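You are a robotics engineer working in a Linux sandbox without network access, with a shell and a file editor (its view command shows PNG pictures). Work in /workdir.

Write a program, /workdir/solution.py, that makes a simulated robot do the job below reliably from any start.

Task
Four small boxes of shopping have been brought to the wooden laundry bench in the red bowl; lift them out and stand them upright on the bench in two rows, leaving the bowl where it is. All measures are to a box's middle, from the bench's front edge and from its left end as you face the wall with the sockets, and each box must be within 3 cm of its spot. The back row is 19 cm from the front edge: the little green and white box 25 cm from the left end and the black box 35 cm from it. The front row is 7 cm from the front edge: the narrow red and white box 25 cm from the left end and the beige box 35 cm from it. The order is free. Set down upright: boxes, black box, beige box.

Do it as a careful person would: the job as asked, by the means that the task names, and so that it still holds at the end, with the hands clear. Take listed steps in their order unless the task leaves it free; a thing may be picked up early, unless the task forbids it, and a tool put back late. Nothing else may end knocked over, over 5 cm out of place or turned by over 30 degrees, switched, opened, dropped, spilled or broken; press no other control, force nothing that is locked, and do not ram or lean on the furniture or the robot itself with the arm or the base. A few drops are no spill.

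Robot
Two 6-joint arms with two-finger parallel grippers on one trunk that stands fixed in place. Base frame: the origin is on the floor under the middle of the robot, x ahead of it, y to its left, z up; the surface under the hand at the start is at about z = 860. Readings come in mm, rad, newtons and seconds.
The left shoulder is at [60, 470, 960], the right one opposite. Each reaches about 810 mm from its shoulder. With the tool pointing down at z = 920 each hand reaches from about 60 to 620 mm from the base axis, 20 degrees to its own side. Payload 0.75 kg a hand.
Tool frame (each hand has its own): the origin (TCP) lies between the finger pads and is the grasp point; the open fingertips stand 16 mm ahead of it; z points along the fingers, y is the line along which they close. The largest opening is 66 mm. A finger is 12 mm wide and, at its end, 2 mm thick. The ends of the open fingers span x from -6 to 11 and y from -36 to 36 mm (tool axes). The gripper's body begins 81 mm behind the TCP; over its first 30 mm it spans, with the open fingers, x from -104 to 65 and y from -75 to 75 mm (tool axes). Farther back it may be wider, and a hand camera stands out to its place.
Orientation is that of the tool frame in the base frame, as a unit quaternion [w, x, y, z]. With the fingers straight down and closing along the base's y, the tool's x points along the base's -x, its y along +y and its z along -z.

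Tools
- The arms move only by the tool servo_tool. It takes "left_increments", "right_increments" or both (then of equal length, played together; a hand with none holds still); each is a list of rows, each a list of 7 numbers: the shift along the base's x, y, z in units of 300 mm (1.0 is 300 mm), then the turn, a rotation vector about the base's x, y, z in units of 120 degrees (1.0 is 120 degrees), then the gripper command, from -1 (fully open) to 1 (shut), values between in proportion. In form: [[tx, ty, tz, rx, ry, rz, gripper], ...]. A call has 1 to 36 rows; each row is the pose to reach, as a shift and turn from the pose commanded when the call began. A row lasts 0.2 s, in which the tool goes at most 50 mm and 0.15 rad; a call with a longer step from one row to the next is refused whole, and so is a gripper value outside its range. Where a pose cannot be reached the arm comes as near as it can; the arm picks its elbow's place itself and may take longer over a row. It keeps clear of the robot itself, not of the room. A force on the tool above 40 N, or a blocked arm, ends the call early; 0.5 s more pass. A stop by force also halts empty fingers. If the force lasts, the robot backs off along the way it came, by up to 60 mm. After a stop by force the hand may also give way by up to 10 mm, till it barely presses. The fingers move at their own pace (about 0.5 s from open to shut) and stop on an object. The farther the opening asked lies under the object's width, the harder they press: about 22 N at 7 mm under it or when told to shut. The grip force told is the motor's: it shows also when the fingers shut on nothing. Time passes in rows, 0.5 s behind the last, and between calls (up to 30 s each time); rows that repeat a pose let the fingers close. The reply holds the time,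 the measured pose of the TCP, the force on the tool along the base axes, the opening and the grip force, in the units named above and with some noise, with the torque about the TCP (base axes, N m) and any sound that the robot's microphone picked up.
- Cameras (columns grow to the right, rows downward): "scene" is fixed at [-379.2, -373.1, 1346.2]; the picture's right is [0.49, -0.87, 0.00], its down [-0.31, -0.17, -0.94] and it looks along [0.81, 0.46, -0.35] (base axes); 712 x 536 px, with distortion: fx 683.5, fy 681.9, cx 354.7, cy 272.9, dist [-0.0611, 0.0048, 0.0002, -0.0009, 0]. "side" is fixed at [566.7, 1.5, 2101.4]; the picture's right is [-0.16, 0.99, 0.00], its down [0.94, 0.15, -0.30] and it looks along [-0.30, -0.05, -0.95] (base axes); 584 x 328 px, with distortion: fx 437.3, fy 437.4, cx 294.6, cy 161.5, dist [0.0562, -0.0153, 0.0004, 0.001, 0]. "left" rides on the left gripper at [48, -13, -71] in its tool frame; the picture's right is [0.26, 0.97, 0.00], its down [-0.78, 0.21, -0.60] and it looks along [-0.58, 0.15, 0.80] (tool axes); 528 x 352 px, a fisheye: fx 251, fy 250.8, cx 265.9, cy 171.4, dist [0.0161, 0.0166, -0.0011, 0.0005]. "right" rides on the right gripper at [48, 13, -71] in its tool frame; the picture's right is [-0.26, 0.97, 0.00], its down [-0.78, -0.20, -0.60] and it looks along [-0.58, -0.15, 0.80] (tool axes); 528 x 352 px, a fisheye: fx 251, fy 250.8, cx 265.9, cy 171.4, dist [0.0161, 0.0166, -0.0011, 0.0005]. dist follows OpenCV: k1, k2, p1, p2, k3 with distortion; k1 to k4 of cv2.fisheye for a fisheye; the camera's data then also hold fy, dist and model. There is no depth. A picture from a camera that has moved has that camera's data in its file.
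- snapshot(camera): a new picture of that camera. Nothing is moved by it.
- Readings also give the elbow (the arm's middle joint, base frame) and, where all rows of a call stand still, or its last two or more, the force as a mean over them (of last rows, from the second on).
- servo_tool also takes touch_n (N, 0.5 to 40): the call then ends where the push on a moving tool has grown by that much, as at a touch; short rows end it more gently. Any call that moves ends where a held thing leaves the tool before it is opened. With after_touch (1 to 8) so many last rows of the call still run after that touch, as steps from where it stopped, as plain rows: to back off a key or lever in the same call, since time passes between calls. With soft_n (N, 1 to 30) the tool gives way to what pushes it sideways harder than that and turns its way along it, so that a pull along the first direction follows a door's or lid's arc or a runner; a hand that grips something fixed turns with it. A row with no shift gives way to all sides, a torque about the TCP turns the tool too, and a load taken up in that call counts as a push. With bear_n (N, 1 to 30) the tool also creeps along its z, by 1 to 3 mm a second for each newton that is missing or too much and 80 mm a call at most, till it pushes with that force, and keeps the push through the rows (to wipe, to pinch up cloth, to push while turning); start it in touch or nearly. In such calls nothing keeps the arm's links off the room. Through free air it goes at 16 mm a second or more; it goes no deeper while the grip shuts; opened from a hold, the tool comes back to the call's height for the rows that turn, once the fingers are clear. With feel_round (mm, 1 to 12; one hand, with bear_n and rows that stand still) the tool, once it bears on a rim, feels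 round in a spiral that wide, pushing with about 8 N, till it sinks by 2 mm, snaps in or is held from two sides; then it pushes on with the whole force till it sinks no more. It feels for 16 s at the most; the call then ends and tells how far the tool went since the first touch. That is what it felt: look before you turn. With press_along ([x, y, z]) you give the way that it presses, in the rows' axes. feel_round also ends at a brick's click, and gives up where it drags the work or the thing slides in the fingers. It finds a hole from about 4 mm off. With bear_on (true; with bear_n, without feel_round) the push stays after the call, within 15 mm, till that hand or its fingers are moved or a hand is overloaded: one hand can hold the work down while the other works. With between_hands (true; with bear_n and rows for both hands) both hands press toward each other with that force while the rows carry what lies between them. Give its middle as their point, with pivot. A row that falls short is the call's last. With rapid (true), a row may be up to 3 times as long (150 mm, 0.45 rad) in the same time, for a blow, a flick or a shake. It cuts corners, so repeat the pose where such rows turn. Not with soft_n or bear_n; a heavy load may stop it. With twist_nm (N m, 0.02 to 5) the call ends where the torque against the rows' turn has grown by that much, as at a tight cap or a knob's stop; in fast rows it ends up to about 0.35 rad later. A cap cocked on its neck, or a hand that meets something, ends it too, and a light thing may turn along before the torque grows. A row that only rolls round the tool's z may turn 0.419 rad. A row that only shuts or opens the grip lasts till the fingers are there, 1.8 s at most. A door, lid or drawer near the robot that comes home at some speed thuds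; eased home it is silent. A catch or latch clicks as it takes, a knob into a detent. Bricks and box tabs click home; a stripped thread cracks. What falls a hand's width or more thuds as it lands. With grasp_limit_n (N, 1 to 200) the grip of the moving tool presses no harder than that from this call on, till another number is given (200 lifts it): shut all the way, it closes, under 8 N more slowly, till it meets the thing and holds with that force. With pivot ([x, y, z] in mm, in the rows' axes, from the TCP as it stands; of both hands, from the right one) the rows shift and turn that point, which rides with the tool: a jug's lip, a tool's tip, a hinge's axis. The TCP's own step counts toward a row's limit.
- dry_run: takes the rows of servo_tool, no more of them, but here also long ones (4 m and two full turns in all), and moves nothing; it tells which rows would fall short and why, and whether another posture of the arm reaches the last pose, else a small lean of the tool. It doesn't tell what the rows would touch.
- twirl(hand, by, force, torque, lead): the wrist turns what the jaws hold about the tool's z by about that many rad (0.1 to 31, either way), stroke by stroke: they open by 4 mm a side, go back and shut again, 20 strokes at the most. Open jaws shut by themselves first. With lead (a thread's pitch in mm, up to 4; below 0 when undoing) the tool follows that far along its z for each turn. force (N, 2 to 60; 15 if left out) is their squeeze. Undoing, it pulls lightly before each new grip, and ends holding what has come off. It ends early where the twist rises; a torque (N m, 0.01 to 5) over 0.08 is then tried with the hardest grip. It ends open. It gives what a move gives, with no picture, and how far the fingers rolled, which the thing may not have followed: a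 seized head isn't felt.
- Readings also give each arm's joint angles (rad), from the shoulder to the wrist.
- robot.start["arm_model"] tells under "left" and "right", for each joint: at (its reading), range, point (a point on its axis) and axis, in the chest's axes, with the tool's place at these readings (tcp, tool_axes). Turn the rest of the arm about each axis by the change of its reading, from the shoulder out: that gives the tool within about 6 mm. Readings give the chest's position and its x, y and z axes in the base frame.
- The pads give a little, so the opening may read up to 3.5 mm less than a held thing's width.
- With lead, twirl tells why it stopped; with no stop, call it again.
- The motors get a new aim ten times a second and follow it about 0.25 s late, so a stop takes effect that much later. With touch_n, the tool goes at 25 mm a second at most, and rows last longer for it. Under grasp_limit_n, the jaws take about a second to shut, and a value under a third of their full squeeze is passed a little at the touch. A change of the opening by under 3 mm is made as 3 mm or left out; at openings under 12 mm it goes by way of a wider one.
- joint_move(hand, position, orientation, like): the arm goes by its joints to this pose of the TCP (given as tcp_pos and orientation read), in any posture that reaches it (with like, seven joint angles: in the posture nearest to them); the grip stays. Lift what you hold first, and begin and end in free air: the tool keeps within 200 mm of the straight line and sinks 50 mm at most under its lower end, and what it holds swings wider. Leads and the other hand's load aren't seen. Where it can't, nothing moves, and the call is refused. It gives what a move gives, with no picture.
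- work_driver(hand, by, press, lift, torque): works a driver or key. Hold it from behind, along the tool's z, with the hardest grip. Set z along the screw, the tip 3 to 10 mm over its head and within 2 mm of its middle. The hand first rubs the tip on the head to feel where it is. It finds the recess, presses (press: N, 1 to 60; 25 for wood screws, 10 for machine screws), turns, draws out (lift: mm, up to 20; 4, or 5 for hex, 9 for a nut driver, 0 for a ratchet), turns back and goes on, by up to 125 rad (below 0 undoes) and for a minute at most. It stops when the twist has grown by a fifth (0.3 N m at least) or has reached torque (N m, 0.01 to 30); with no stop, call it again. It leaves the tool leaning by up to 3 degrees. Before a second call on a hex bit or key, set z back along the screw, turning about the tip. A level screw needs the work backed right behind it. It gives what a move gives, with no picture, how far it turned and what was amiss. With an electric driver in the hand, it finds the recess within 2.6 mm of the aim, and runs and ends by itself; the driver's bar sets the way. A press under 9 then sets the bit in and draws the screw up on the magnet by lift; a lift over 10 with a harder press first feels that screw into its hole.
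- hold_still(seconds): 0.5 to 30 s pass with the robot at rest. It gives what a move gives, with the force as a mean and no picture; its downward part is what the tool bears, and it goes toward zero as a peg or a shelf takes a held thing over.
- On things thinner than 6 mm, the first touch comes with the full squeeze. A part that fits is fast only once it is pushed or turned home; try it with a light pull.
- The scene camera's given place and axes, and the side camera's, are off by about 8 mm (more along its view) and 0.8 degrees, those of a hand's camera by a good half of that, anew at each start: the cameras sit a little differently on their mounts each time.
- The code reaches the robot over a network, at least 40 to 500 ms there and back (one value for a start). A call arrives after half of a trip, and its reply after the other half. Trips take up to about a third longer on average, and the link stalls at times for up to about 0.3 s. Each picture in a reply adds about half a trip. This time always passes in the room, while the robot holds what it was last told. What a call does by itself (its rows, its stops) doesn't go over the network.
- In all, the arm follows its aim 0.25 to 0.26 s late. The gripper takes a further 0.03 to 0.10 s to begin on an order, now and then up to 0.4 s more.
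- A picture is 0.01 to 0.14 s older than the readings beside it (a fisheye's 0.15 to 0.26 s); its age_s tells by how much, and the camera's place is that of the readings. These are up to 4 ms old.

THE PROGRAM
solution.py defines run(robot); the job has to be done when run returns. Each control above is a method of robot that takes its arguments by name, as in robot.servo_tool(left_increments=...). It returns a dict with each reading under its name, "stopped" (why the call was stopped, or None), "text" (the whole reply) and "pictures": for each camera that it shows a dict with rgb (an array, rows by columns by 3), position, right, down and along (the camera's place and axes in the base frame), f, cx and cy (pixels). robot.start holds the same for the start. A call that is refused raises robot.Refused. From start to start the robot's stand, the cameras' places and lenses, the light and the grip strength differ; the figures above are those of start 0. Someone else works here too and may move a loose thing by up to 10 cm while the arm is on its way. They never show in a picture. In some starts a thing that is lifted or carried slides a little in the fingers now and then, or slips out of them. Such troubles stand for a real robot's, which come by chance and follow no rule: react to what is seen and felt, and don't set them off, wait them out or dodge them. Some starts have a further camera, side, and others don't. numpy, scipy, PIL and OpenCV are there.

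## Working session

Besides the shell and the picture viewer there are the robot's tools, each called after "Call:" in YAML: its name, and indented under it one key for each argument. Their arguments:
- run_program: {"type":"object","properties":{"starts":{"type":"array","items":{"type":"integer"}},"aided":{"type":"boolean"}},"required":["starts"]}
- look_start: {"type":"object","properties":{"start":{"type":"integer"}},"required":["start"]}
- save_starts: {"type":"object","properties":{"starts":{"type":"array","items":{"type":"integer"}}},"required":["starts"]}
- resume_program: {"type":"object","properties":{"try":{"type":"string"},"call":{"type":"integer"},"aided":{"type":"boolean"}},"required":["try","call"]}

Start 0 reads:
time: 0.0
left_tcp_pos: [286.0, 49.1, 1060.2]
left_orientation: [-0.003, 0.001, 1.0, 0.006]
left_wrist_force: [0.2, 0.4, -0.4]
left_wrist_torque: [0.0, -0.04, -0.02]
left_width: 65.9
left_grasp_force: 0.1
left_joint angles: [1.079, 0.457, 0.0, 0.922, 0.0, 1.775, 1.075]
left_elbow: [147.9, 305.9, 1203.0]
right_tcp_pos: [326.0, -262.3, 1121.2]
right_orientation: [-0.004, 0.0, 1.0, -0.004]
right_wrist_force: [0.6, 0.8, 0.0]
right_wrist_torque: [0.0, -0.06, 0.0]
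right_width: 65.9
right_grasp_force: 0.0
right_joint angles: [0.663, -0.047, 0.0, 1.421, 0.0, 1.778, 0.661]
right_elbow: [96.0, -442.1, 1261.9]
chest position: [-0.1, -0.2, 959.8]
chest axes: [[1.0, -0.0002, 0.0], [0.0002, 1.0, 0.0], [0.0, 0.0, 1.0]]
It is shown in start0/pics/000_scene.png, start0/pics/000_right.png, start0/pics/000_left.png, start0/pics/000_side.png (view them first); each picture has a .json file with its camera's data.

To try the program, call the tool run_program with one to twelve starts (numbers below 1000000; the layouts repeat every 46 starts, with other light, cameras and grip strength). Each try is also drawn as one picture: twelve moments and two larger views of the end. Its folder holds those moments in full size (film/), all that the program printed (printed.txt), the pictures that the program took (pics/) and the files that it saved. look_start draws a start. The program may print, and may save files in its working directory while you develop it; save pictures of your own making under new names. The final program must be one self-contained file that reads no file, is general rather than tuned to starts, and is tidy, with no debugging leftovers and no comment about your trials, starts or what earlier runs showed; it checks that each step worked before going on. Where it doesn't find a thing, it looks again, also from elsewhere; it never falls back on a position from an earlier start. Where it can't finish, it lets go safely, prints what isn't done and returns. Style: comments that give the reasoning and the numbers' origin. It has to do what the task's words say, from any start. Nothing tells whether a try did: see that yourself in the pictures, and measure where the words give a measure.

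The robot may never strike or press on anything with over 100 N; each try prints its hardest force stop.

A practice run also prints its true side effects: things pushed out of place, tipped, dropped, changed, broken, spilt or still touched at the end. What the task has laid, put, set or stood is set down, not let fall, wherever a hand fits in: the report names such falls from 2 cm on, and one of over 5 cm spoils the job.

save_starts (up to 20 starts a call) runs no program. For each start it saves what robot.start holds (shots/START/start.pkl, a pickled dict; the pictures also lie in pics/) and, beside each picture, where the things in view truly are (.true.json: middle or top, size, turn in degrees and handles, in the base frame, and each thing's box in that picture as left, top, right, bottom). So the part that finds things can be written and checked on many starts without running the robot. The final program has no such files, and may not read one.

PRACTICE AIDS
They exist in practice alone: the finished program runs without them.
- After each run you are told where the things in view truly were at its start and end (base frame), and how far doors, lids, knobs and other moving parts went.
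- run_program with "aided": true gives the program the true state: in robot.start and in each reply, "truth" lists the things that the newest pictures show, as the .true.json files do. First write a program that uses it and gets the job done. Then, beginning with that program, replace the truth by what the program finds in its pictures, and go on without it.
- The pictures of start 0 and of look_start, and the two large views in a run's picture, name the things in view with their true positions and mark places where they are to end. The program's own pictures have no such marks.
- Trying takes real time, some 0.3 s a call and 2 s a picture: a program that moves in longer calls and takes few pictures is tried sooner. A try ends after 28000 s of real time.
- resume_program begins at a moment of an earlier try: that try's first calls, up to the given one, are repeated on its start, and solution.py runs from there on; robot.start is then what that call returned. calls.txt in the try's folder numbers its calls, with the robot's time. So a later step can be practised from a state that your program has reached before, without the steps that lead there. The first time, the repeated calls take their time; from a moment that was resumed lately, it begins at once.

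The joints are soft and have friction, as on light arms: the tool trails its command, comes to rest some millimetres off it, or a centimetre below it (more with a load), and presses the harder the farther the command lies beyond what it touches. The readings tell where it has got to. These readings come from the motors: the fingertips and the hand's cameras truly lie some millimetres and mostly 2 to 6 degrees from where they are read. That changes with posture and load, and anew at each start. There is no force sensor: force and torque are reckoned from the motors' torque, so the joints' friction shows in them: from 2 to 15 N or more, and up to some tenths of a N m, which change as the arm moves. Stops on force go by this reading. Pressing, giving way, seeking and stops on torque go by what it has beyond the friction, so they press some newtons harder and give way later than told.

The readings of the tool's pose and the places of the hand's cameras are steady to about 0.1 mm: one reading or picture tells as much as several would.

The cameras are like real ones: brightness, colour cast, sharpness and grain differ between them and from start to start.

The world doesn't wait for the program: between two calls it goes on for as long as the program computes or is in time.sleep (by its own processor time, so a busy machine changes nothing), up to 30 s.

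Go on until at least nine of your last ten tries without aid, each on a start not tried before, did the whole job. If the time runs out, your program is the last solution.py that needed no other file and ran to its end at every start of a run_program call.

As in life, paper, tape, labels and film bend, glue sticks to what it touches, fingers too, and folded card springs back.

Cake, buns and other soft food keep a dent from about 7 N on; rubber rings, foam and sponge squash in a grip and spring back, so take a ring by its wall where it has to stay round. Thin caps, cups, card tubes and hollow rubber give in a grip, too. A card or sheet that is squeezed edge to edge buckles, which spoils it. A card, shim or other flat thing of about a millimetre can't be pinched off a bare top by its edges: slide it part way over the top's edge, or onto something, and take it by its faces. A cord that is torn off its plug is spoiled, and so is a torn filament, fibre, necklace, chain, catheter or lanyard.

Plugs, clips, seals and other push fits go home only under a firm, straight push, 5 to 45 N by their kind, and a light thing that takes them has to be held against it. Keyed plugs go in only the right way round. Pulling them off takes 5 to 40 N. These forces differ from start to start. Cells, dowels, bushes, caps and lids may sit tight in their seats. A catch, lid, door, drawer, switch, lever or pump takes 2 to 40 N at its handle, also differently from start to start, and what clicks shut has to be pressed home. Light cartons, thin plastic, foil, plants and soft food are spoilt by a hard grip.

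```bash
cd /workdir; ls -laR . | head -50; cat start0/pics/*.json; nproc; free -g; python3 -c "import cv2, scipy, numpy; print(cv2.__version__, scipy.__version__, numpy.__version__)"; python3 --version; pip list 2>/dev/null
```

```text
.:
total 16
drwxr-xr-x  4 agent agent 4096 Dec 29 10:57 .
drwxr-xr-x 22 root  root  4096 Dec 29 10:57 ..
drwxr-xr-x  2 agent agent 4096 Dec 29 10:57 pics
drwxr-xr-x  3 agent agent 4096 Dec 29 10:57 start0

./pics:
total 8
drwxr-xr-x 2 agent agent 4096 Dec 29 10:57 .
drwxr-xr-x 4 agent agent 4096 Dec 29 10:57 ..

./start0:
total 12
drwxr-xr-x 3 agent agent 4096 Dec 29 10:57 .
drwxr-xr-x 4 agent agent 4096 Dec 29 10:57 ..
drwxr-xr-x 2 agent agent 4096 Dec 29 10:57 pics

./start0/pics:
total 1392
drwxr-xr-x 2 agent agent   4096 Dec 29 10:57 .
drwxr-xr-x 3 agent agent   4096 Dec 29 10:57 ..
-rw-r--r-- 1 agent agent    268 Jan  1  1970 000_left.json
-rw-r--r-- 1 agent agent 268242 Jan  1  1970 000_left.png
-rw-r--r-- 1 agent agent    273 Jan  1  1970 000_right.json
-rw-r--r-- 1 agent agent 260631 Jan  1  1970 000_right.png
-rw-r--r-- 1 agent agent    277 Jan  1  1970 000_scene.json
-rw-r--r-- 1 agent agent 566775 Jan  1  1970 000_scene.png
-rw-r--r-- 1 agent agent    270 Jan  1  1970 000_side.json
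-rw-r--r-- 1 agent agent 295591 Jan  1  1970 000_side.png
{"position": [237.8, 35.9, 1131.3], "right": [-0.2538, 0.9672, 0.0128], "down": [0.7807, 0.197, 0.593], "along": [0.571, 0.1605, -0.8051], "f": 251.0, "cx": 265.9, "cy": 171.4, "fy": 250.8, "dist": [0.0161, 0.0166, -0.0011, 0.0005], "model": "fisheye", "age_s": 0.203}{"position": [279.2, -248.4, 1192.9], "right": [0.2558, 0.9667, -0.0094], "down": [0.7815, -0.2011, 0.5906], "along": [0.569, -0.1584, -0.807], "f": 251.0, "cx": 265.9, "cy": 171.4, "fy": 250.8, "dist": [0.0161, 0.0166, -0.0011, 0.0005], "model": "fisheye", "age_s": 0.209}{"position": [-379.2, -373.1, 1346.2], "right": [0.4943, -0.8693, 0.0], "down": [-0.3053, -0.1736, -0.9363], "along": [0.8139, 0.4628, -0.3512], "f": 683.5, "cx": 354.7, "cy": 272.9, "fy": 681.9, "dist": [-0.0611, 0.0048, 0.0002, -0.0009, 0], "model": "radial", "age_s": 0.109}{"position": [566.7, 1.5, 2101.4], "right": [-0.1565, 0.9877, 0.0], "down": [0.9421, 0.1493, -0.3004], "along": [-0.2967, -0.047, -0.9538], "f": 437.3, "cx": 294.6, "cy": 161.5, "fy": 437.4, "dist": [0.0562, -0.0153, 0.0004, 0.001, 0], "model": "radial", "age_s": 0.106}2
               total        used        free      shared  buff/cache   available
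Mem:               3           0           3           0           0           3
Swap:              0           0           0
4.12.0 1.16.1 2.3.5
Python 3.13.15
```

View /workdir/start0/pics/000_scene.png

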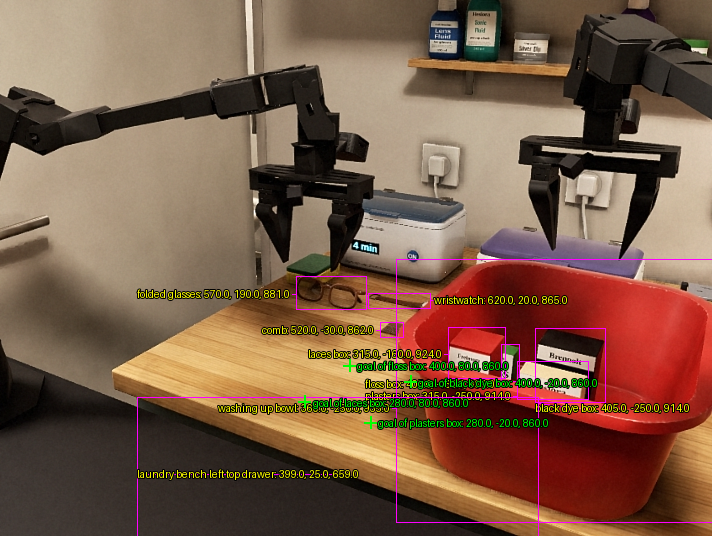

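View /workdir/start0/pics/000_right.png

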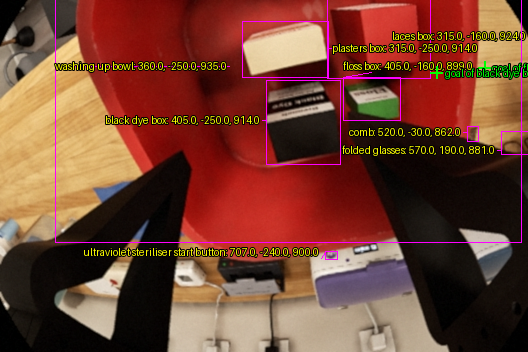

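View /workdir/start0/pics/000_left.png

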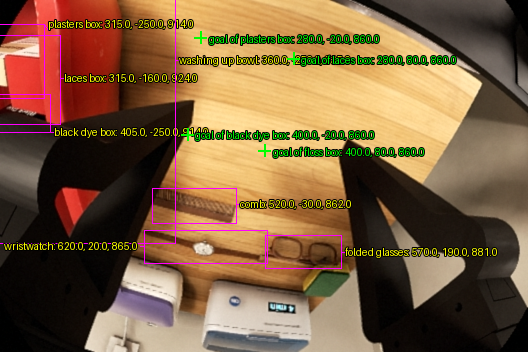

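View /workdir/start0/pics/000_side.png

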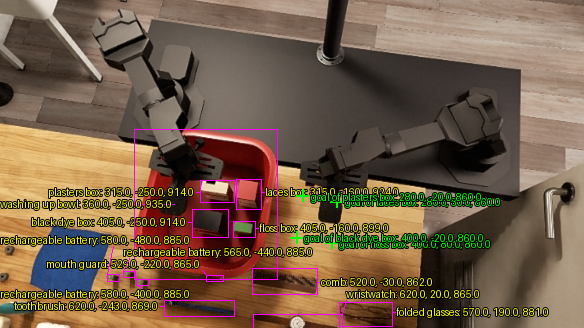

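Call:
save_starts:
  starts: [0,1,2,3,4,5,6,7,8,9,10,11,12,13,14,15,16,17,18,19]

```text
shots/0: start.pkl, pics/000_scene.true.json, pics/000_right.true.json, pics/000_left.true.json, pics/000_side.true.json
shots/1: start.pkl, pics/000_scene.true.json, pics/000_right.true.json, pics/000_left.true.json, pics/000_side.true.json
shots/2: start.pkl, pics/000_scene.true.json, pics/000_right.true.json, pics/000_left.true.json, pics/000_side.true.json
shots/3: start.pkl, pics/000_scene.true.json, pics/000_right.true.json, pics/000_left.true.json, pics/000_side.true.json
shots/4: start.pkl, pics/000_scene.true.json, pics/000_right.true.json, pics/000_left.true.json, pics/000_side.true.json
shots/5: start.pkl, pics/000_scene.true.json, pics/000_right.true.json, pics/000_left.true.json, pics/000_side.true.json
shots/6: start.pkl, pics/000_scene.true.json, pics/000_right.true.json, pics/000_left.true.json, pics/000_side.true.json
shots/7: start.pkl, pics/000_scene.true.json, pics/000_right.true.json, pics/000_left.true.json, pics/000_side.true.json
shots/8: start.pkl, pics/000_scene.true.json, pics/000_right.true.json, pics/000_left.true.json, pics/000_side.true.json
shots/9: start.pkl, pics/000_scene.true.json, pics/000_right.true.json, pics/000_left.true.json, pics/000_side.true.json
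shots/10: start.pkl, pics/000_scene.true.json, pics/000_right.true.json, pics/000_left.true.json, pics/000_side.true.json
shots/11: start.pkl, pics/000_scene.true.json, pics/000_right.true.json, pics/000_left.true.json, pics/000_side.true.json
shots/12: start.pkl, pics/000_scene.true.json, pics/000_right.true.json, pics/000_left.true.json, pics/000_side.true.json
shots/13: start.pkl, pics/000_scene.true.json, pics/000_right.true.json, pics/000_left.true.json, pics/000_side.true.json
shots/14: start.pkl, pics/000_scene.true.json, pics/000_right.true.json, pics/000_left.true.json, pics/000_side.true.json
shots/15: start.pkl, pics/000_scene.true.json, pics/000_right.true.json, pics/000_left.true.json, pics/000_side.true.json
shots/16: start.pkl, pics/000_scene.true.json, pics/000_right.true.json, pics/000_left.true.json, pics/000_side.true.json
shots/17: start.pkl, pics/000_scene.true.json, pics/000_right.true.json, pics/000_left.true.json, pics/000_side.true.json
shots/18: start.pkl, pics/000_scene.true.json, pics/000_right.true.json, pics/000_left.true.json, pics/000_side.true.json
shots/19: start.pkl, pics/000_scene.true.json, pics/000_right.true.json, pics/000_left.true.json, pics/000_side.true.json
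```

```bash
cd /workdir; ls -R shots/0 shots/1; cat shots/0/pics/000_scene.true.json; echo; python3 -c "
import pickle
d=pickle.load(open('shots/0/start.pkl','rb'))
for k,v in d.items():
    if k=='pictures':
        for c,p in v.items(): print(c,{a:(b if a!='rgb' else b.shape) for a,b in p.items()})
    else: print(k,':',v)
"
```

```text
shots/0:
pics
start.pkl

shots/0/pics:
000_left.json
000_left.png
000_left.true.json
000_right.json
000_right.png
000_right.true.json
000_scene.json
000_scene.png
000_scene.true.json
000_side.json
000_side.png
000_side.true.json

shots/1:
pics
start.pkl

shots/1/pics:
000_left.json
000_left.png
000_left.true.json
000_right.json
000_right.png
000_right.true.json
000_scene.json
000_scene.png
000_scene.true.json
000_side.json
000_side.png
000_side.true.json
{"time_s": 0.0, "things": [{"name": "laces box", "centre": [315.0, -160.0, 924.0], "size": [50.0, 50.0, 120.0], "yaw": -90.0, "tilt": 0, "foot_top_z": [864.0, 984.0], "box": [448, 327, 505, 378]}, {"name": "laundry bench", "top": [441.0, -570.0, 860.0], "size": [1740.0, 440.0], "yaw": -90.0}, {"name": "floss box", "centre": [405.0, -160.0, 899.0], "size": [50.0, 25.0, 70.0], "yaw": -90.0, "tilt": 0, "foot_top_z": [864.0, 934.0], "box": [501, 344, 519, 381]}, {"name": "black dye box", "centre": [405.0, -250.0, 914.0], "size": [70.0, 50.0, 100.0], "yaw": -90.0, "tilt": 0, "foot_top_z": [864.0, 964.0], "box": [535, 328, 605, 402]}, {"name": "plasters box", "centre": [315.0, -250.0, 914.0], "size": [70.0, 30.0, 100.0], "yaw": -90.0, "tilt": 0, "foot_top_z": [864.0, 964.0], "box": [517, 361, 588, 399]}, {"name": "washing up bowl", "centre": [360.0, -250.0, 935.0], "size": [360.0, 320.0, 150.0], "yaw": 0.0, "tilt": 0, "foot_top_z": [860.0, 1010.0], "box": [396, 259, 722, 522]}, {"name": "comb",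 "centre": [520.0, -30.0, 862.0], "size": [175.0, 40.0, 4.0], "yaw": -90.0, "tilt": 0, "foot_top_z": [860.0, 864.0], "box": [380, 322, 403, 337]}, {"name": "mouth guard", "centre": [529.0, -220.0, 865.0], "size": [64.0, 39.0, 10.0], "yaw": -90.0, "tilt": 0, "foot_top_z": [860.0, 870.0]}, {"name": "folded glasses", "centre": [570.0, 190.0, 881.0], "size": [138.0, 50.0, 41.0], "yaw": -90.0, "tilt": 0, "foot_top_z": [860.0, 901.0], "box": [296, 276, 366, 309]}, {"name": "rechargeable battery", "centre": [580.0, -400.0, 885.0], "size": [14.0, 14.0, 50.0], "yaw": -90.0, "tilt": 0, "foot_top_z": [860.0, 910.0]}, {"name": "rechargeable battery", "centre": [565.0, -440.0, 885.0], "size": [14.0, 14.0, 50.0], "yaw": -90.0, "tilt": 0, "foot_top_z": [860.0, 910.0]}, {"name": "toothbrush", "centre": [620.0, -243.0, 869.0], "size": [11.0, 18.0, 185.0], "yaw": 180.0, "tilt": 90, "foot_top_z": [860.0, 878.0]}, {"name": "wristwatch", "centre": [620.0, 20.0, 865.0], "size": [235.0, 40.0, 10.0], "yaw": -90.0, "tilt": 1, "foot_top_z": [859.0, 871.0], "box": [368, 293, 430, 308]}, {"name": "rechargeable battery", "centre": [580.0, -480.0, 885.0], "size": [14.0, 14.0, 50.0], "yaw": -90.0, "tilt": 0, "foot_top_z": [860.0, 910.0]}, {"name": "laundry bench left top drawer", "centre": [399.0, 25.0, 659.0], "handles": [[198.0, 25.0, 749.0]], "moves": "slides", "axis": [-1.0, 0.0, 0.0], "now": 0.0, "shut_open": [0.0, 390.0], "box": [137, 397, 538, 552]}, {"name": "ultraviolet steriliser start button", "centre": [707.0, -240.0, 900.0], "handles": [[705.0, -240.0, 900.0]], "moves": "slides", "axis": [1.0, 0.0, 0.0], "now": -0.0, "shut_open": [0.0, 3.0]}]}
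stopped : None
text : time: 0.0
left_tcp_pos: [286.0, 49.1, 1060.2]
left_orientation: [-0.003, 0.001, 1.0, 0.006]
left_wrist_force: [0.2, 0.4, -0.4]
left_wrist_torque: [0.0, -0.04, -0.02]
left_width: 65.9
left_grasp_force: 0.1
left_joint angles: [1.079, 0.457, 0.0, 0.922, 0.0, 1.775, 1.075]
left_elbow: [147.9, 305.9, 1203.0]
right_tcp_pos: [326.0, -262.3, 1121.2]
right_orientation: [-0.004, 0.0, 1.0, -0.004]
right_wrist_force: [0.6, 0.8, 0.0]
right_wrist_torque: [0.0, -0.06, 0.0]
right_width: 65.9
right_grasp_force: 0.0
right_joint angles: [0.663, -0.047, 0.0, 1.421, 0.0, 1.778, 0.661]
right_elbow: [96.0, -442.1, 1261.9]
chest position: [-0.1, -0.2, 959.8]
chest axes: [[1.0, -0.0002, 0.0], [0.0002, 1.0, 0.0], [0.0, 0.0, 1.0]]
time : 0.0
left_tcp_pos : [286.0, 49.1, 1060.2]
left_orientation : [-0.003, 0.001, 1.0, 0.006]
left_wrist_force : [0.2, 0.4, -0.4]
left_wrist_torque : [0.0, -0.04, -0.02]
left_width : 65.9
left_grasp_force : 0.1
left_joint angles : [1.079, 0.457, 0.0, 0.922, 0.0, 1.775, 1.075]
left_elbow : [147.9, 305.9, 1203.0]
right_tcp_pos : [326.0, -262.3, 1121.2]
right_orientation : [-0.004, 0.0, 1.0, -0.004]
right_wrist_force : [0.6, 0.8, 0.0]
right_wrist_torque : [0.0, -0.06, 0.0]
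right_width : 65.9
right_grasp_force : 0.0
right_joint angles : [0.663, -0.047, 0.0, 1.421, 0.0, 1.778, 0.661]
right_elbow : [96.0, -442.1, 1261.9]
chest position : [-0.1, -0.2, 959.8]
chest axes : [[1.0, -0.0002, 0.0], [0.0002, 1.0, 0.0], [0.0, 0.0, 1.0]]
scene {'position': array([-379.2, -373.1, 1346.2]), 'right': array([ 0.4943, -0.8693,  0.    ]), 'down': array([-0.3053, -0.1736, -0.9363]), 'along': array([ 0.8139,  0.4628, -0.3512]), 'f': 683.5, 'cx': 354.7, 'cy': 272.9, 'fy': 681.9, 'dist': array([-0.0611,  0.0048,  0.0002, -0.0009,  0.    ]), 'model': 'radial', 'age_s': 0.109, 'rgb': (536, 712, 3)}
right {'position': array([ 279.2, -248.4, 1192.9]), 'right': array([ 0.2558,  0.9667, -0.0094]), 'down': array([ 0.7815, -0.2011,  0.5906]), 'along': array([ 0.569 , -0.1584, -0.807 ]), 'f': 251.0, 'cx': 265.9, 'cy': 171.4, 'fy': 250.8, 'dist': array([ 0.0161,  0.0166, -0.0011,  0.0005]), 'model': 'fisheye', 'age_s': 0.209, 'rgb': (352, 528, 3)}
left {'position': array([ 237.8,   35.9, 1131.3]), 'right': array([-0.2538,  0.9672,  0.0128]), 'down': array([0.7807, 0.197 , 0.593 ]), 'along': array([ 0.571 ,  0.1605, -0.8051]), 'f': 251.0, 'cx': 265.9, 'cy': 171.4, 'fy': 250.8, 'dist': array([ 0.0161,  0.0166, -0.0011,  0.0005]), 'model': 'fisheye', 'age_s': 0.203, 'rgb': (352, 528, 3)}
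side {'position': array([5.6670e+02, 1.5000e+00, 2.1014e+03]), 'right': array([-0.1565,  0.9877,  0.    ]), 'down': array([ 0.9421,  0.1493, -0.3004]), 'along': array([-0.2967, -0.047 , -0.9538]), 'f': 437.3, 'cx': 294.6, 'cy': 161.5, 'fy': 437.4, 'dist': array([ 0.0562, -0.0153,  0.0004,  0.001 ,  0.    ]), 'model': 'radial', 'age_s': 0.106, 'rgb': (328, 584, 3)}
arm_model : {'left': {'at': [1.07809, 0.4571, 0.0, 0.92241, 0.00017, 1.77552, 1.07565], 'range': [[-3.05433, 3.05433], [-1.81514, 1.22173], [0.0, 0.0], [0.03491, 3.10669], [-3.05433, 3.05433], [-1.8326, 2.19911], [-3.05433, 3.05433]], 'point': [[60.0, 470.0, -48.0], [60.0, 470.0, 0.0], [60.0, 470.0, 0.0], [147.9, 306.3, 242.9], [240.8, 133.3, 281.0], [287.2, 46.8, 300.0], [286.5, 48.0, 195.2]], 'axis': [[0.0, 0.0, -1.0], [0.8811, 0.473, 0.0], [0.0, 0.0, 0.0], [0.8811, 0.473, 0.0], [-0.4643, 0.865, -0.1902], [0.8811, 0.4729, -0.0002], [0.0065, -0.0116, 0.9999]], 'slides': [False, False, False, False, False, False, False], 'tcp': [286.0, 49.1, 100.3], 'tool_axes': [[-1.0, 0.0017, 0.0057], [0.0017, 0.9999, 0.0116], [-0.0057, 0.0116, -0.9999]]}, 'right': {'at': [0.66305, -0.04643, 0.0, 1.42087, 0.0, 1.77832, 0.66131], 'range': [[-3.05433, 3.05433], [-1.81514, 1.22173], [0.0, 0.0], [0.03491, 3.10669], [-3.05433, 3.05433], [-1.8326, 2.19911], [-3.05433, 3.05433]], 'point': [[60.0, -470.0, -48.1], [60.0, -470.0, 0.0], [60.0, -470.0, 0.0], [95.9, -441.9, 302.4], [250.5, -321.2, 341.5], [327.8, -260.8, 361.0], [326.9, -261.5, 256.2]], 'axis': [[0.0, 0.0, 1.0], [-0.6156, 0.7881, 0.0], [0.0, 0.0, 0.0], [-0.6156, 0.7881, 0.0], [0.773, 0.6037, 0.1951], [-0.6156, 0.7881, 0.0001], [-0.0089, -0.0069, -0.9999]], 'slides': [False, False, False, False, False, False, False], 'tcp': [326.1, -262.2, 161.2], 'tool_axes': [[-1.0, -0.0009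, 0.0081], [-0.001, 1.0, -0.0069], [-0.0081, -0.0069, -0.9999]]}}
```

Call:
save_starts:
  starts: [20,21,22,23,24,25,26,27,28,29]

```text
shots/20: start.pkl, pics/000_scene.true.json, pics/000_right.true.json, pics/000_left.true.json, pics/000_side.true.json
shots/21: start.pkl, pics/000_scene.true.json, pics/000_right.true.json, pics/000_left.true.json, pics/000_side.true.json
shots/22: start.pkl, pics/000_scene.true.json, pics/000_right.true.json, pics/000_left.true.json, pics/000_side.true.json
shots/23: start.pkl, pics/000_scene.true.json, pics/000_right.true.json, pics/000_left.true.json, pics/000_side.true.json
shots/24: start.pkl, pics/000_scene.true.json, pics/000_right.true.json, pics/000_left.true.json, pics/000_side.true.json
shots/25: start.pkl, pics/000_scene.true.json, pics/000_right.true.json, pics/000_left.true.json, pics/000_side.true.json
shots/26: start.pkl, pics/000_scene.true.json, pics/000_right.true.json, pics/000_left.true.json, pics/000_side.true.json
shots/27: start.pkl, pics/000_scene.true.json, pics/000_right.true.json, pics/000_left.true.json, pics/000_side.true.json
shots/28: start.pkl, pics/000_scene.true.json, pics/000_right.true.json, pics/000_left.true.json, pics/000_side.true.json
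shots/29: start.pkl, pics/000_scene.true.json, pics/000_right.true.json, pics/000_left.true.json, pics/000_side.true.json
```

```bash
cd /workdir; cat > tools_list.py <<'E'
import pickle, json, glob, os
for s in range(30):
    d=pickle.load(open(f'shots/{s}/start.pkl','rb'))
    th={}
    for f in glob.glob(f'shots/{s}/pics/*.true.json'):
        for t in json.load(open(f))['things']: th[t['name']]=t
    print(s, list(d['pictures']), 'L',d['left_tcp_pos'],'R',d['right_tcp_pos'], 'chest',d['chest position'])
    b=th['laundry bench']; print('   bench',b['top'],b['size'],b['yaw'])
    for n in ['washing up bowl','laces box','floss box','black dye box','plasters box']:
        t=th.get(n)
        if t: print('   ',n,t['centre'],t['size'],t['yaw'],t['tilt'])
        else: print('   ',n,None)
E
python3 tools_list.py
```

```text
0 ['scene', 'right', 'left', 'side'] L [286.0, 49.1, 1060.2] R [326.0, -262.3, 1121.2] chest [-0.1, -0.2, 959.8]
   bench [441.0, -570.0, 860.0] [1740.0, 440.0] -90.0
    washing up bowl [360.0, -250.0, 935.0] [360.0, 320.0, 150.0] 0.0 0
    laces box [315.0, -160.0, 924.0] [50.0, 50.0, 120.0] -90.0 0
    floss box [405.0, -160.0, 899.0] [50.0, 25.0, 70.0] -90.0 0
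    black dye box [405.0, -250.0, 914.0] [70.0, 50.0, 100.0] -90.0 0
    plasters box [315.0, -250.0, 914.0] [70.0, 30.0, 100.0] -90.0 0
1 ['scene', 'right', 'left', 'side'] L [314.1, 164.9, 1061.4] R [271.4, -103.0, 1060.9] chest [0.0, 0.1, 960.2]Traceback (most recent call last):
  File "/workdir/tools_list.py", line 8, in <module>
    b=th['laundry bench']; print('   bench',b['top'],b['size'],b['yaw'])
      ~~^^^^^^^^^^^^^^^^^
KeyError: 'laundry bench'
```

```bash
cd /workdir; cat > tools_list.py <<'E'
import pickle, json, glob, os,sys
for s in range(30):
    d=pickle.load(open(f'shots/{s}/start.pkl','rb'))
    th={}
    for f in glob.glob(f'shots/{s}/pics/*.true.json'):
        for t in json.load(open(f))['things']: th[t['name']]=t
    print(s, len(d['pictures']), 'L',d['left_tcp_pos'],'R',d['right_tcp_pos'])
    for n in th:
        if 'top' in th[n]:
            b=th[n]; print('   ',n,b['top'],b['size'],b['yaw'])
    o=''
    for n in ['washing up bowl','laces box','floss box','black dye box','plasters box']:
        t=th.get(n)
        if t: o+=f"  {n[:5]} {[int(x) for x in t['centre']]} {int(t['yaw'])}"+(f" {t['size']}" if s<3 else '')
        else: o+=f'  {n} None'
    print(o)
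E
python3 tools_list.py
```

```text
0 4 L [286.0, 49.1, 1060.2] R [326.0, -262.3, 1121.2]
    laundry bench [441.0, -570.0, 860.0] [1740.0, 440.0] -90.0
  washi [360, -250, 935] 0 [360.0, 320.0, 150.0]  laces [315, -160, 924] -90 [50.0, 50.0, 120.0]  floss [405, -160, 899] -90 [50.0, 25.0, 70.0]  black [405, -250, 914] -90 [70.0, 50.0, 100.0]  plast [315, -250, 914] -90 [70.0, 30.0, 100.0]
1 4 L [314.1, 164.9, 1061.4] R [271.4, -103.0, 1060.9]
  washi [360, -150, 935] 0 [360.0, 320.0, 150.0]  laces [315, -60, 924] -90 [50.0, 50.0, 120.0]  floss [405, -60, 899] -90 [50.0, 25.0, 70.0]  black [405, -150, 914] -90 [70.0, 50.0, 100.0]  plast [315, -150, 914] -90 [70.0, 30.0, 100.0]
2 4 L [275.2, 91.6, 1061.2] R [359.4, -215.0, 1061.9]
    laundry bench [441.0, -520.0, 860.0] [1740.0, 440.0] -90.0
  washi [360, -200, 935] 0 [360.0, 320.0, 150.0]  laces [315, -110, 924] -90 [50.0, 50.0, 120.0]  floss [405, -110, 899] -90 [50.0, 25.0, 70.0]  black [405, -200, 914] -90 [70.0, 50.0, 100.0]  plast [315, -200, 914] -90 [70.0, 30.0, 100.0]
3 4 L [285.2, 49.9, 1059.8] R [321.0, -268.7, 1091.1]
    laundry bench [441.0, -570.0, 860.0] [1740.0, 440.0] -90.0
  washi [360, -250, 935] 0  laces [315, -160, 924] -90  floss [405, -160, 899] -90  black [405, -250, 914] -90  plast [315, -250, 914] -90
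4 4 L [307.0, 177.4, 1061.4] R [319.0, -153.9, 1061.4]
  washi [360, -150, 935] 0  laces [315, -60, 924] -90  floss [405, -60, 899] -90  black [405, -150, 914] -90  plast [315, -150, 914] -90
5 4 L [273.5, 97.8, 1060.9] R [307.9, -175.7, 1061.6]
  washi [360, -200, 935] 0  laces [315, -110, 924] -90  floss [405, -110, 899] -90  black [405, -200, 914] -90  plast [315, -200, 914] -90
6 4 L [288.3, 31.0, 1059.7] R [412.1, -332.6, 1062.0]
    laundry bench [441.0, -570.0, 860.0] [1740.0, 440.0] -90.0
  washi [360, -250, 935] 0  laces [315, -160, 924] -90  floss [405, -160, 899] -90  black [405, -250, 914] -90  plast [315, -250, 914] -90
7 4 L [362.0, 209.8, 1061.8] R [270.0, -106.5, 1061.6]
    laundry bench [441.0, -470.0, 860.0] [1740.0, 440.0] -90.0
  washi [360, -150, 935] 0  laces [315, -60, 924] -90  floss [405, -60, 899] -90  black [405, -150, 914] -90  plast [315, -150, 914] -90
8 4 L [277.3, 84.7, 1060.2] R [265.7, -115.3, 1087.3]
    laundry bench [441.0, -520.0, 860.0] [1740.0, 440.0] -90.0
  washi [360, -200, 935] 0  laces [315, -110, 924] -90  floss [405, -110, 899] -90  black [405, -200, 914] -90  plast [315, -200, 914] -90
9 4 L [285.5, 54.3, 1060.0] R [328.3, -259.9, 1110.2]
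    laundry bench [441.0, -570.0, 860.0] [1740.0, 440.0] -90.0
  washi [360, -250, 935] 0  laces [315, -160, 924] -90  floss [405, -160, 899] -90  black [405, -250, 914] -90  plast [315, -250, 914] -90
10 4 L [313.3, 166.1, 1084.0] R [277.6, -83.6, 1061.0]
  washi [360, -150, 935] 0  laces [315, -60, 924] -90  floss [405, -60, 899] -90  black [405, -150, 914] -90  plast [315, -150, 914] -90
11 4 L [283.1, 63.2, 1060.7] R [303.4, -183.2, 1086.9]
    laundry bench [441.0, -520.0, 860.0] [1740.0, 440.0] -90.0
  washi [360, -200, 935] 0  laces [315, -110, 924] -90  floss [405, -110, 899] -90  black [405, -200, 914] -90  plast [315, -200, 914] -90
12 4 L [280.7, 73.8, 1060.7] R [294.5, -197.4, 1103.0]
  washi [360, -250, 935] 0  laces [315, -160, 924] -90  floss [405, -160, 899] -90  black [405, -250, 914] -90  plast [315, -250, 914] -90
13 4 L [326.9, 136.2, 1061.1] R [320.3, -150.2, 1060.8]
  washi [360, -150, 935] 0  laces [315, -60, 924] -90  floss [405, -60, 899] -90  black [405, -150, 914] -90  plast [315, -150, 914] -90
14 4 L [271.1, 103.2, 1093.4] R [315.3, -162.8, 1061.5]
    laundry bench [441.0, -520.0, 860.0] [1740.0, 440.0] -90.0
  washi [360, -200, 935] 0  laces [315, -110, 924] -90  floss [405, -110, 899] -90  black [405, -200, 914] -90  plast [315, -200, 914] -90
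15 4 L [290.1, 17.9, 1059.2] R [317.7, -273.0, 1124.8]
    laundry bench [441.0, -570.0, 860.0] [1740.0, 440.0] -90.0
  washi [360, -250, 935] 0  laces [315, -160, 924] -90  floss [405, -160, 899] -90  black [405, -250, 914] -90  plast [315, -250, 914] -90
16 4 L [323.6, 143.9, 1061.1] R [316.0, -158.4, 1060.7]
    laundry bench [441.0, -470.0, 860.0] [1740.0, 440.0] -90.0
  washi [360, -150, 935] 0  laces [315, -60, 924] -90  floss [405, -60, 899] -90  black [405, -150, 914] -90  plast [315, -150, 914] -90
17 4 L [327.8, 135.1, 1060.6] R [307.2, -176.1, 1093.0]
  washi [360, -200, 935] 0  laces [315, -110, 924] -90  floss [405, -110, 899] -90  black [405, -200, 914] -90  plast [315, -200, 914] -90
18 4 L [286.4, 45.0, 1059.7] R [356.2, -219.7, 1061.2]
    laundry bench [441.0, -570.0, 860.0] [1740.0, 440.0] -90.0
  washi [360, -250, 935] 0  laces [315, -160, 924] -90  floss [405, -160, 899] -90  black [405, -250, 914] -90  plast [315, -250, 914] -90
19 4 L [314.0, 164.5, 1060.8] R [268.8, -109.3, 1119.3]
  washi [360, -150, 935] 0  laces [315, -60, 924] -90  floss [405, -60, 899] -90  black [405, -150, 914] -90  plast [315, -150, 914] -90
20 4 L [328.5, 132.4, 1060.8] R [260.9, -126.0, 1087.5]
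  washi [360, -200, 935] 0  laces [315, -110, 924] -90  floss [405, -110, 899] -90  black [405, -200, 914] -90  plast [315, -200, 914] -90
21 4 L [288.7, 29.1, 1059.1] R [331.1, -256.0, 1107.2]
    laundry bench [441.0, -570.0, 860.0] [1740.0, 440.0] -90.0
  washi [360, -250, 935] 0  laces [315, -160, 924] -90  floss [405, -160, 899] -90  black [405, -250, 914] -90  plast [315, -250, 914] -90
22 4 L [319.2, 154.2, 1061.3] R [278.3, -80.3, 1061.0]
  washi [360, -150, 935] 0  laces [315, -60, 924] -90  floss [405, -60, 899] -90  black [405, -150, 914] -90  plast [315, -150, 914] -90
23 4 L [277.3, 85.7, 1060.9] R [263.8, -121.6, 1109.0]
  washi [360, -200, 935] 0  laces [315, -110, 924] -90  floss [405, -110, 899] -90  black [405, -200, 914] -90  plast [315, -200, 914] -90
24 4 L [286.6, 44.8, 1059.5] R [301.6, -186.7, 1133.8]
    laundry bench [441.0, -570.0, 860.0] [1740.0, 440.0] -90.0
  washi [360, -250, 935] 0  laces [315, -160, 924] -90  floss [405, -160, 899] -90  black [405, -250, 914] -90  plast [315, -250, 914] -90
25 4 L [311.1, 170.1, 1116.6] R [273.7, -94.9, 1060.6]
  washi [360, -150, 935] 0  laces [315, -60, 924] -90  floss [405, -60, 899] -90  black [405, -150, 914] -90  plast [315, -150, 914] -90
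26 4 L [284.7, 58.7, 1085.9] R [293.9, -198.3, 1107.4]
    laundry bench [441.0, -520.0, 860.0] [1740.0, 440.0] -90.0
  washi [360, -200, 935] 0  laces [315, -110, 924] -90  floss [405, -110, 899] -90  black [405, -200, 914] -90  plast [315, -200, 914] -90
27 4 L [283.4, 64.2, 1060.1] R [361.7, -328.3, 1062.0]
    laundry bench [441.0, -570.0, 860.0] [1740.0, 440.0] -90.0
  washi [360, -250, 935] 0  laces [315, -160, 924] -90  floss [405, -160, 899] -90  black [405, -250, 914] -90  plast [315, -250, 914] -90
28 4 L [267.6, 112.3, 1113.7] R [317.5, -156.8, 1061.2]
    laundry bench [441.0, -470.0, 860.0] [1740.0, 440.0] -90.0
  washi [360, -150, 935] 0  laces [315, -60, 924] -90  floss [405, -60, 899] -90  black [405, -150, 914] -90  plast [315, -150, 914] -90
29 4 L [282.2, 68.2, 1061.0] R [351.8, -226.9, 1061.4]
    laundry bench [441.0, -520.0, 860.0] [1740.0, 440.0] -90.0
  washi [360, -200, 935] 0  laces [315, -110, 924] -90  floss [405, -110, 899] -90  black [405, -200, 914] -90  plast [315, -200, 914] -90
```

```bash
cd /workdir; mkdir -p view; cat > sheet.py <<'E'
import sys, cv2, numpy as np
def sheet(files,out,cols,scale=1.0,labels=None):
    ims=[cv2.imread(f) if isinstance(f,str) else f for f in files]
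    ims=[cv2.resize(i,None,fx=scale,fy=scale,interpolation=cv2.INTER_AREA if scale<1 else cv2.INTER_CUBIC) for i in ims if i is not None]
    h=max(i.shape[0] for i in ims); w=max(i.shape[1] for i in ims)
    rows=(len(ims)+cols-1)//cols
    S=np.zeros((rows*h,cols*w,3),np.uint8)
    for k,i in enumerate(ims):
        i=i.copy()
        if labels: cv2.putText(i,str(labels[k]),(5,18),0,0.6,(0,255,255),2)
        S[(k//cols)*h:(k//cols)*h+i.shape[0],(k%cols)*w:(k%cols)*w+i.shape[1]]=i
    cv2.imwrite(out,S)
E
python3 -c "
from sheet import *
sheet([f'shots/{s}/pics/000_scene.png' for s in range(12)],'view/scenes.png',4,0.66,list(range(12)))
sheet([f'shots/{s}/pics/000_side.png' for s in range(12)],'view/sides.png',3,0.9,list(range(12)))
"
python3 -c "
import pickle
for s in range(30):
    d=pickle.load(open(f'shots/{s}/start.pkl','rb'))
    print(s,[(c,p['rgb'].shape[:2],round(p['f']),p['position'].round().tolist()) for c,p in d['pictures'].items() if c in('scene','side')], d['pictures']['left']['rgb'].shape,d['pictures']['left']['f'],d['pictures']['left']['model'])
"
```

```text
0 [('scene', (536, 712), 684, [-379.0, -373.0, 1346.0]), ('side', (328, 584), 437, [567.0, 2.0, 2101.0])] (352, 528, 3) 251.0 fisheye
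1 [('scene', (536, 712), 684, [227.0, -88.0, 2132.0]), ('side', (328, 584), 437, [356.0, -904.0, 1625.0])] (352, 528, 3) 251.0 fisheye
2 [('scene', (536, 712), 684, [84.0, 10.0, 2135.0]), ('side', (328, 584), 437, [-135.0, -394.0, 1583.0])] (352, 528, 3) 251.0 fisheye
3 [('scene', (536, 712), 558, [195.0, 26.0, 1798.0]), ('side', (328, 584), 437, [-255.0, -417.0, 1494.0])] (352, 528, 3) 251.0 fisheye
4 [('scene', (536, 712), 684, [205.0, 172.0, 1766.0]), ('side', (328, 584), 437, [-128.0, -452.0, 1497.0])] (352, 528, 3) 251.0 fisheye
5 [('scene', (536, 712), 684, [446.0, 115.0, 1750.0]), ('side', (328, 584), 437, [-116.0, -429.0, 1571.0])] (352, 528, 3) 251.0 fisheye
6 [('scene', (536, 712), 644, [-305.0, -538.0, 1350.0]), ('side', (328, 584), 428, [197.0, -275.0, 1795.0])] (352, 528, 3) 251.0 fisheye
7 [('scene', (536, 712), 512, [377.0, -103.0, 1762.0]), ('side', (328, 584), 437, [-54.0, 236.0, 2074.0])] (352, 528, 3) 251.0 fisheye
8 [('scene', (536, 712), 684, [-248.0, -516.0, 1337.0]), ('side', (328, 584), 437, [425.0, -4.0, 1770.0])] (352, 528, 3) 251.0 fisheye
9 [('scene', (536, 712), 684, [815.0, -462.0, 1316.0]), ('side', (328, 584), 437, [449.0, 19.0, 1769.0])] (352, 528, 3) 251.0 fisheye
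10 [('scene', (536, 712), 684, [-229.0, -500.0, 1318.0]), ('side', (328, 584), 350, [352.0, -261.0, 1724.0])] (352, 528, 3) 251.0 fisheye
11 [('scene', (536, 712), 684, [514.0, -47.0, 2108.0]), ('side', (328, 584), 437, [-148.0, -440.0, 1538.0])] (352, 528, 3) 251.0 fisheye
12 [('scene', (536, 712), 677, [436.0, 103.0, 1758.0]), ('side', (328, 584), 437, [347.0, -421.0, 2087.0])] (352, 528, 3) 251.0 fisheye
13 [('scene', (536, 712), 684, [22.0, 360.0, 2055.0]), ('side', (328, 584), 332, [499.0, -61.0, 1731.0])] (352, 528, 3) 251.0 fisheye
14 [('scene', (536, 712), 684, [544.0, 152.0, 2085.0]), ('side', (328, 584), 428, [11.0, 35.0, 1759.0])] (352, 528, 3) 251.0 fisheye
15 [('scene', (536, 712), 675, [-284.0, -525.0, 1329.0]), ('side', (328, 584), 437, [596.0, -74.0, 2094.0])] (352, 528, 3) 251.0 fisheye
16 [('scene', (536, 712), 683, [341.0, 212.0, 1748.0]), ('side', (328, 584), 437, [-99.0, -91.0, 2080.0])] (352, 528, 3) 251.0 fisheye
17 [('scene', (536, 712), 684, [416.0, 38.0, 1770.0]), ('side', (328, 584), 437, [-148.0, -380.0, 1584.0])] (352, 528, 3) 251.0 fisheye
18 [('scene', (536, 712), 684, [823.0, -426.0, 1348.0]), ('side', (328, 584), 437, [86.0, -34.0, 1788.0])] (352, 528, 3) 251.0 fisheye
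19 [('scene', (536, 712), 684, [283.0, 282.0, 1730.0]), ('side', (328, 584), 437, [361.0, -187.0, 2110.0])] (352, 528, 3) 251.0 fisheye
20 [('scene', (536, 712), 684, [810.0, -396.0, 1335.0]), ('side', (328, 584), 340, [340.0, -48.0, 1787.0])] (352, 528, 3) 251.0 fisheye
21 [('scene', (536, 712), 676, [-279.0, -536.0, 1320.0]), ('side', (328, 584), 437, [166.0, 118.0, 2137.0])] (352, 528, 3) 251.0 fisheye
22 [('scene', (536, 712), 684, [842.0, -294.0, 1323.0]), ('side', (328, 584), 353, [319.0, -194.0, 1752.0])] (352, 528, 3) 251.0 fisheye
23 [('scene', (536, 712), 684, [-267.0, -506.0, 1320.0]), ('side', (328, 584), 437, [426.0, -269.0, 2100.0])] (352, 528, 3) 251.0 fisheye
24 [('scene', (536, 712), 684, [495.0, -147.0, 2120.0]), ('side', (328, 584), 437, [-199.0, -343.0, 1595.0])] (352, 528, 3) 251.0 fisheye
25 [('scene', (536, 712), 684, [311.0, -36.0, 2132.0]), ('side', (328, 584), 437, [549.0, -788.0, 2264.0])] (352, 528, 3) 251.0 fisheye
26 [('scene', (536, 712), 684, [-205.0, -550.0, 1345.0]), ('side', (328, 584), 381, [170.0, 17.0, 1792.0])] (352, 528, 3) 251.0 fisheye
27 [('scene', (536, 712), 684, [-583.0, -690.0, 1502.0]), ('side', (328, 584), 437, [147.0, -85.0, 1814.0])] (352, 528, 3) 251.0 fisheye
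28 [('scene', (536, 712), 684, [505.0, 68.0, 2098.0]), ('side', (328, 584), 437, [-147.0, -454.0, 1480.0])] (352, 528, 3) 251.0 fisheye
29 [('scene', (536, 712), 684, [423.0, 31.0, 1768.0]), ('side', (328, 584), 437, [-47.0, -109.0, 2106.0])] (352, 528, 3) 251.0 fisheye
```

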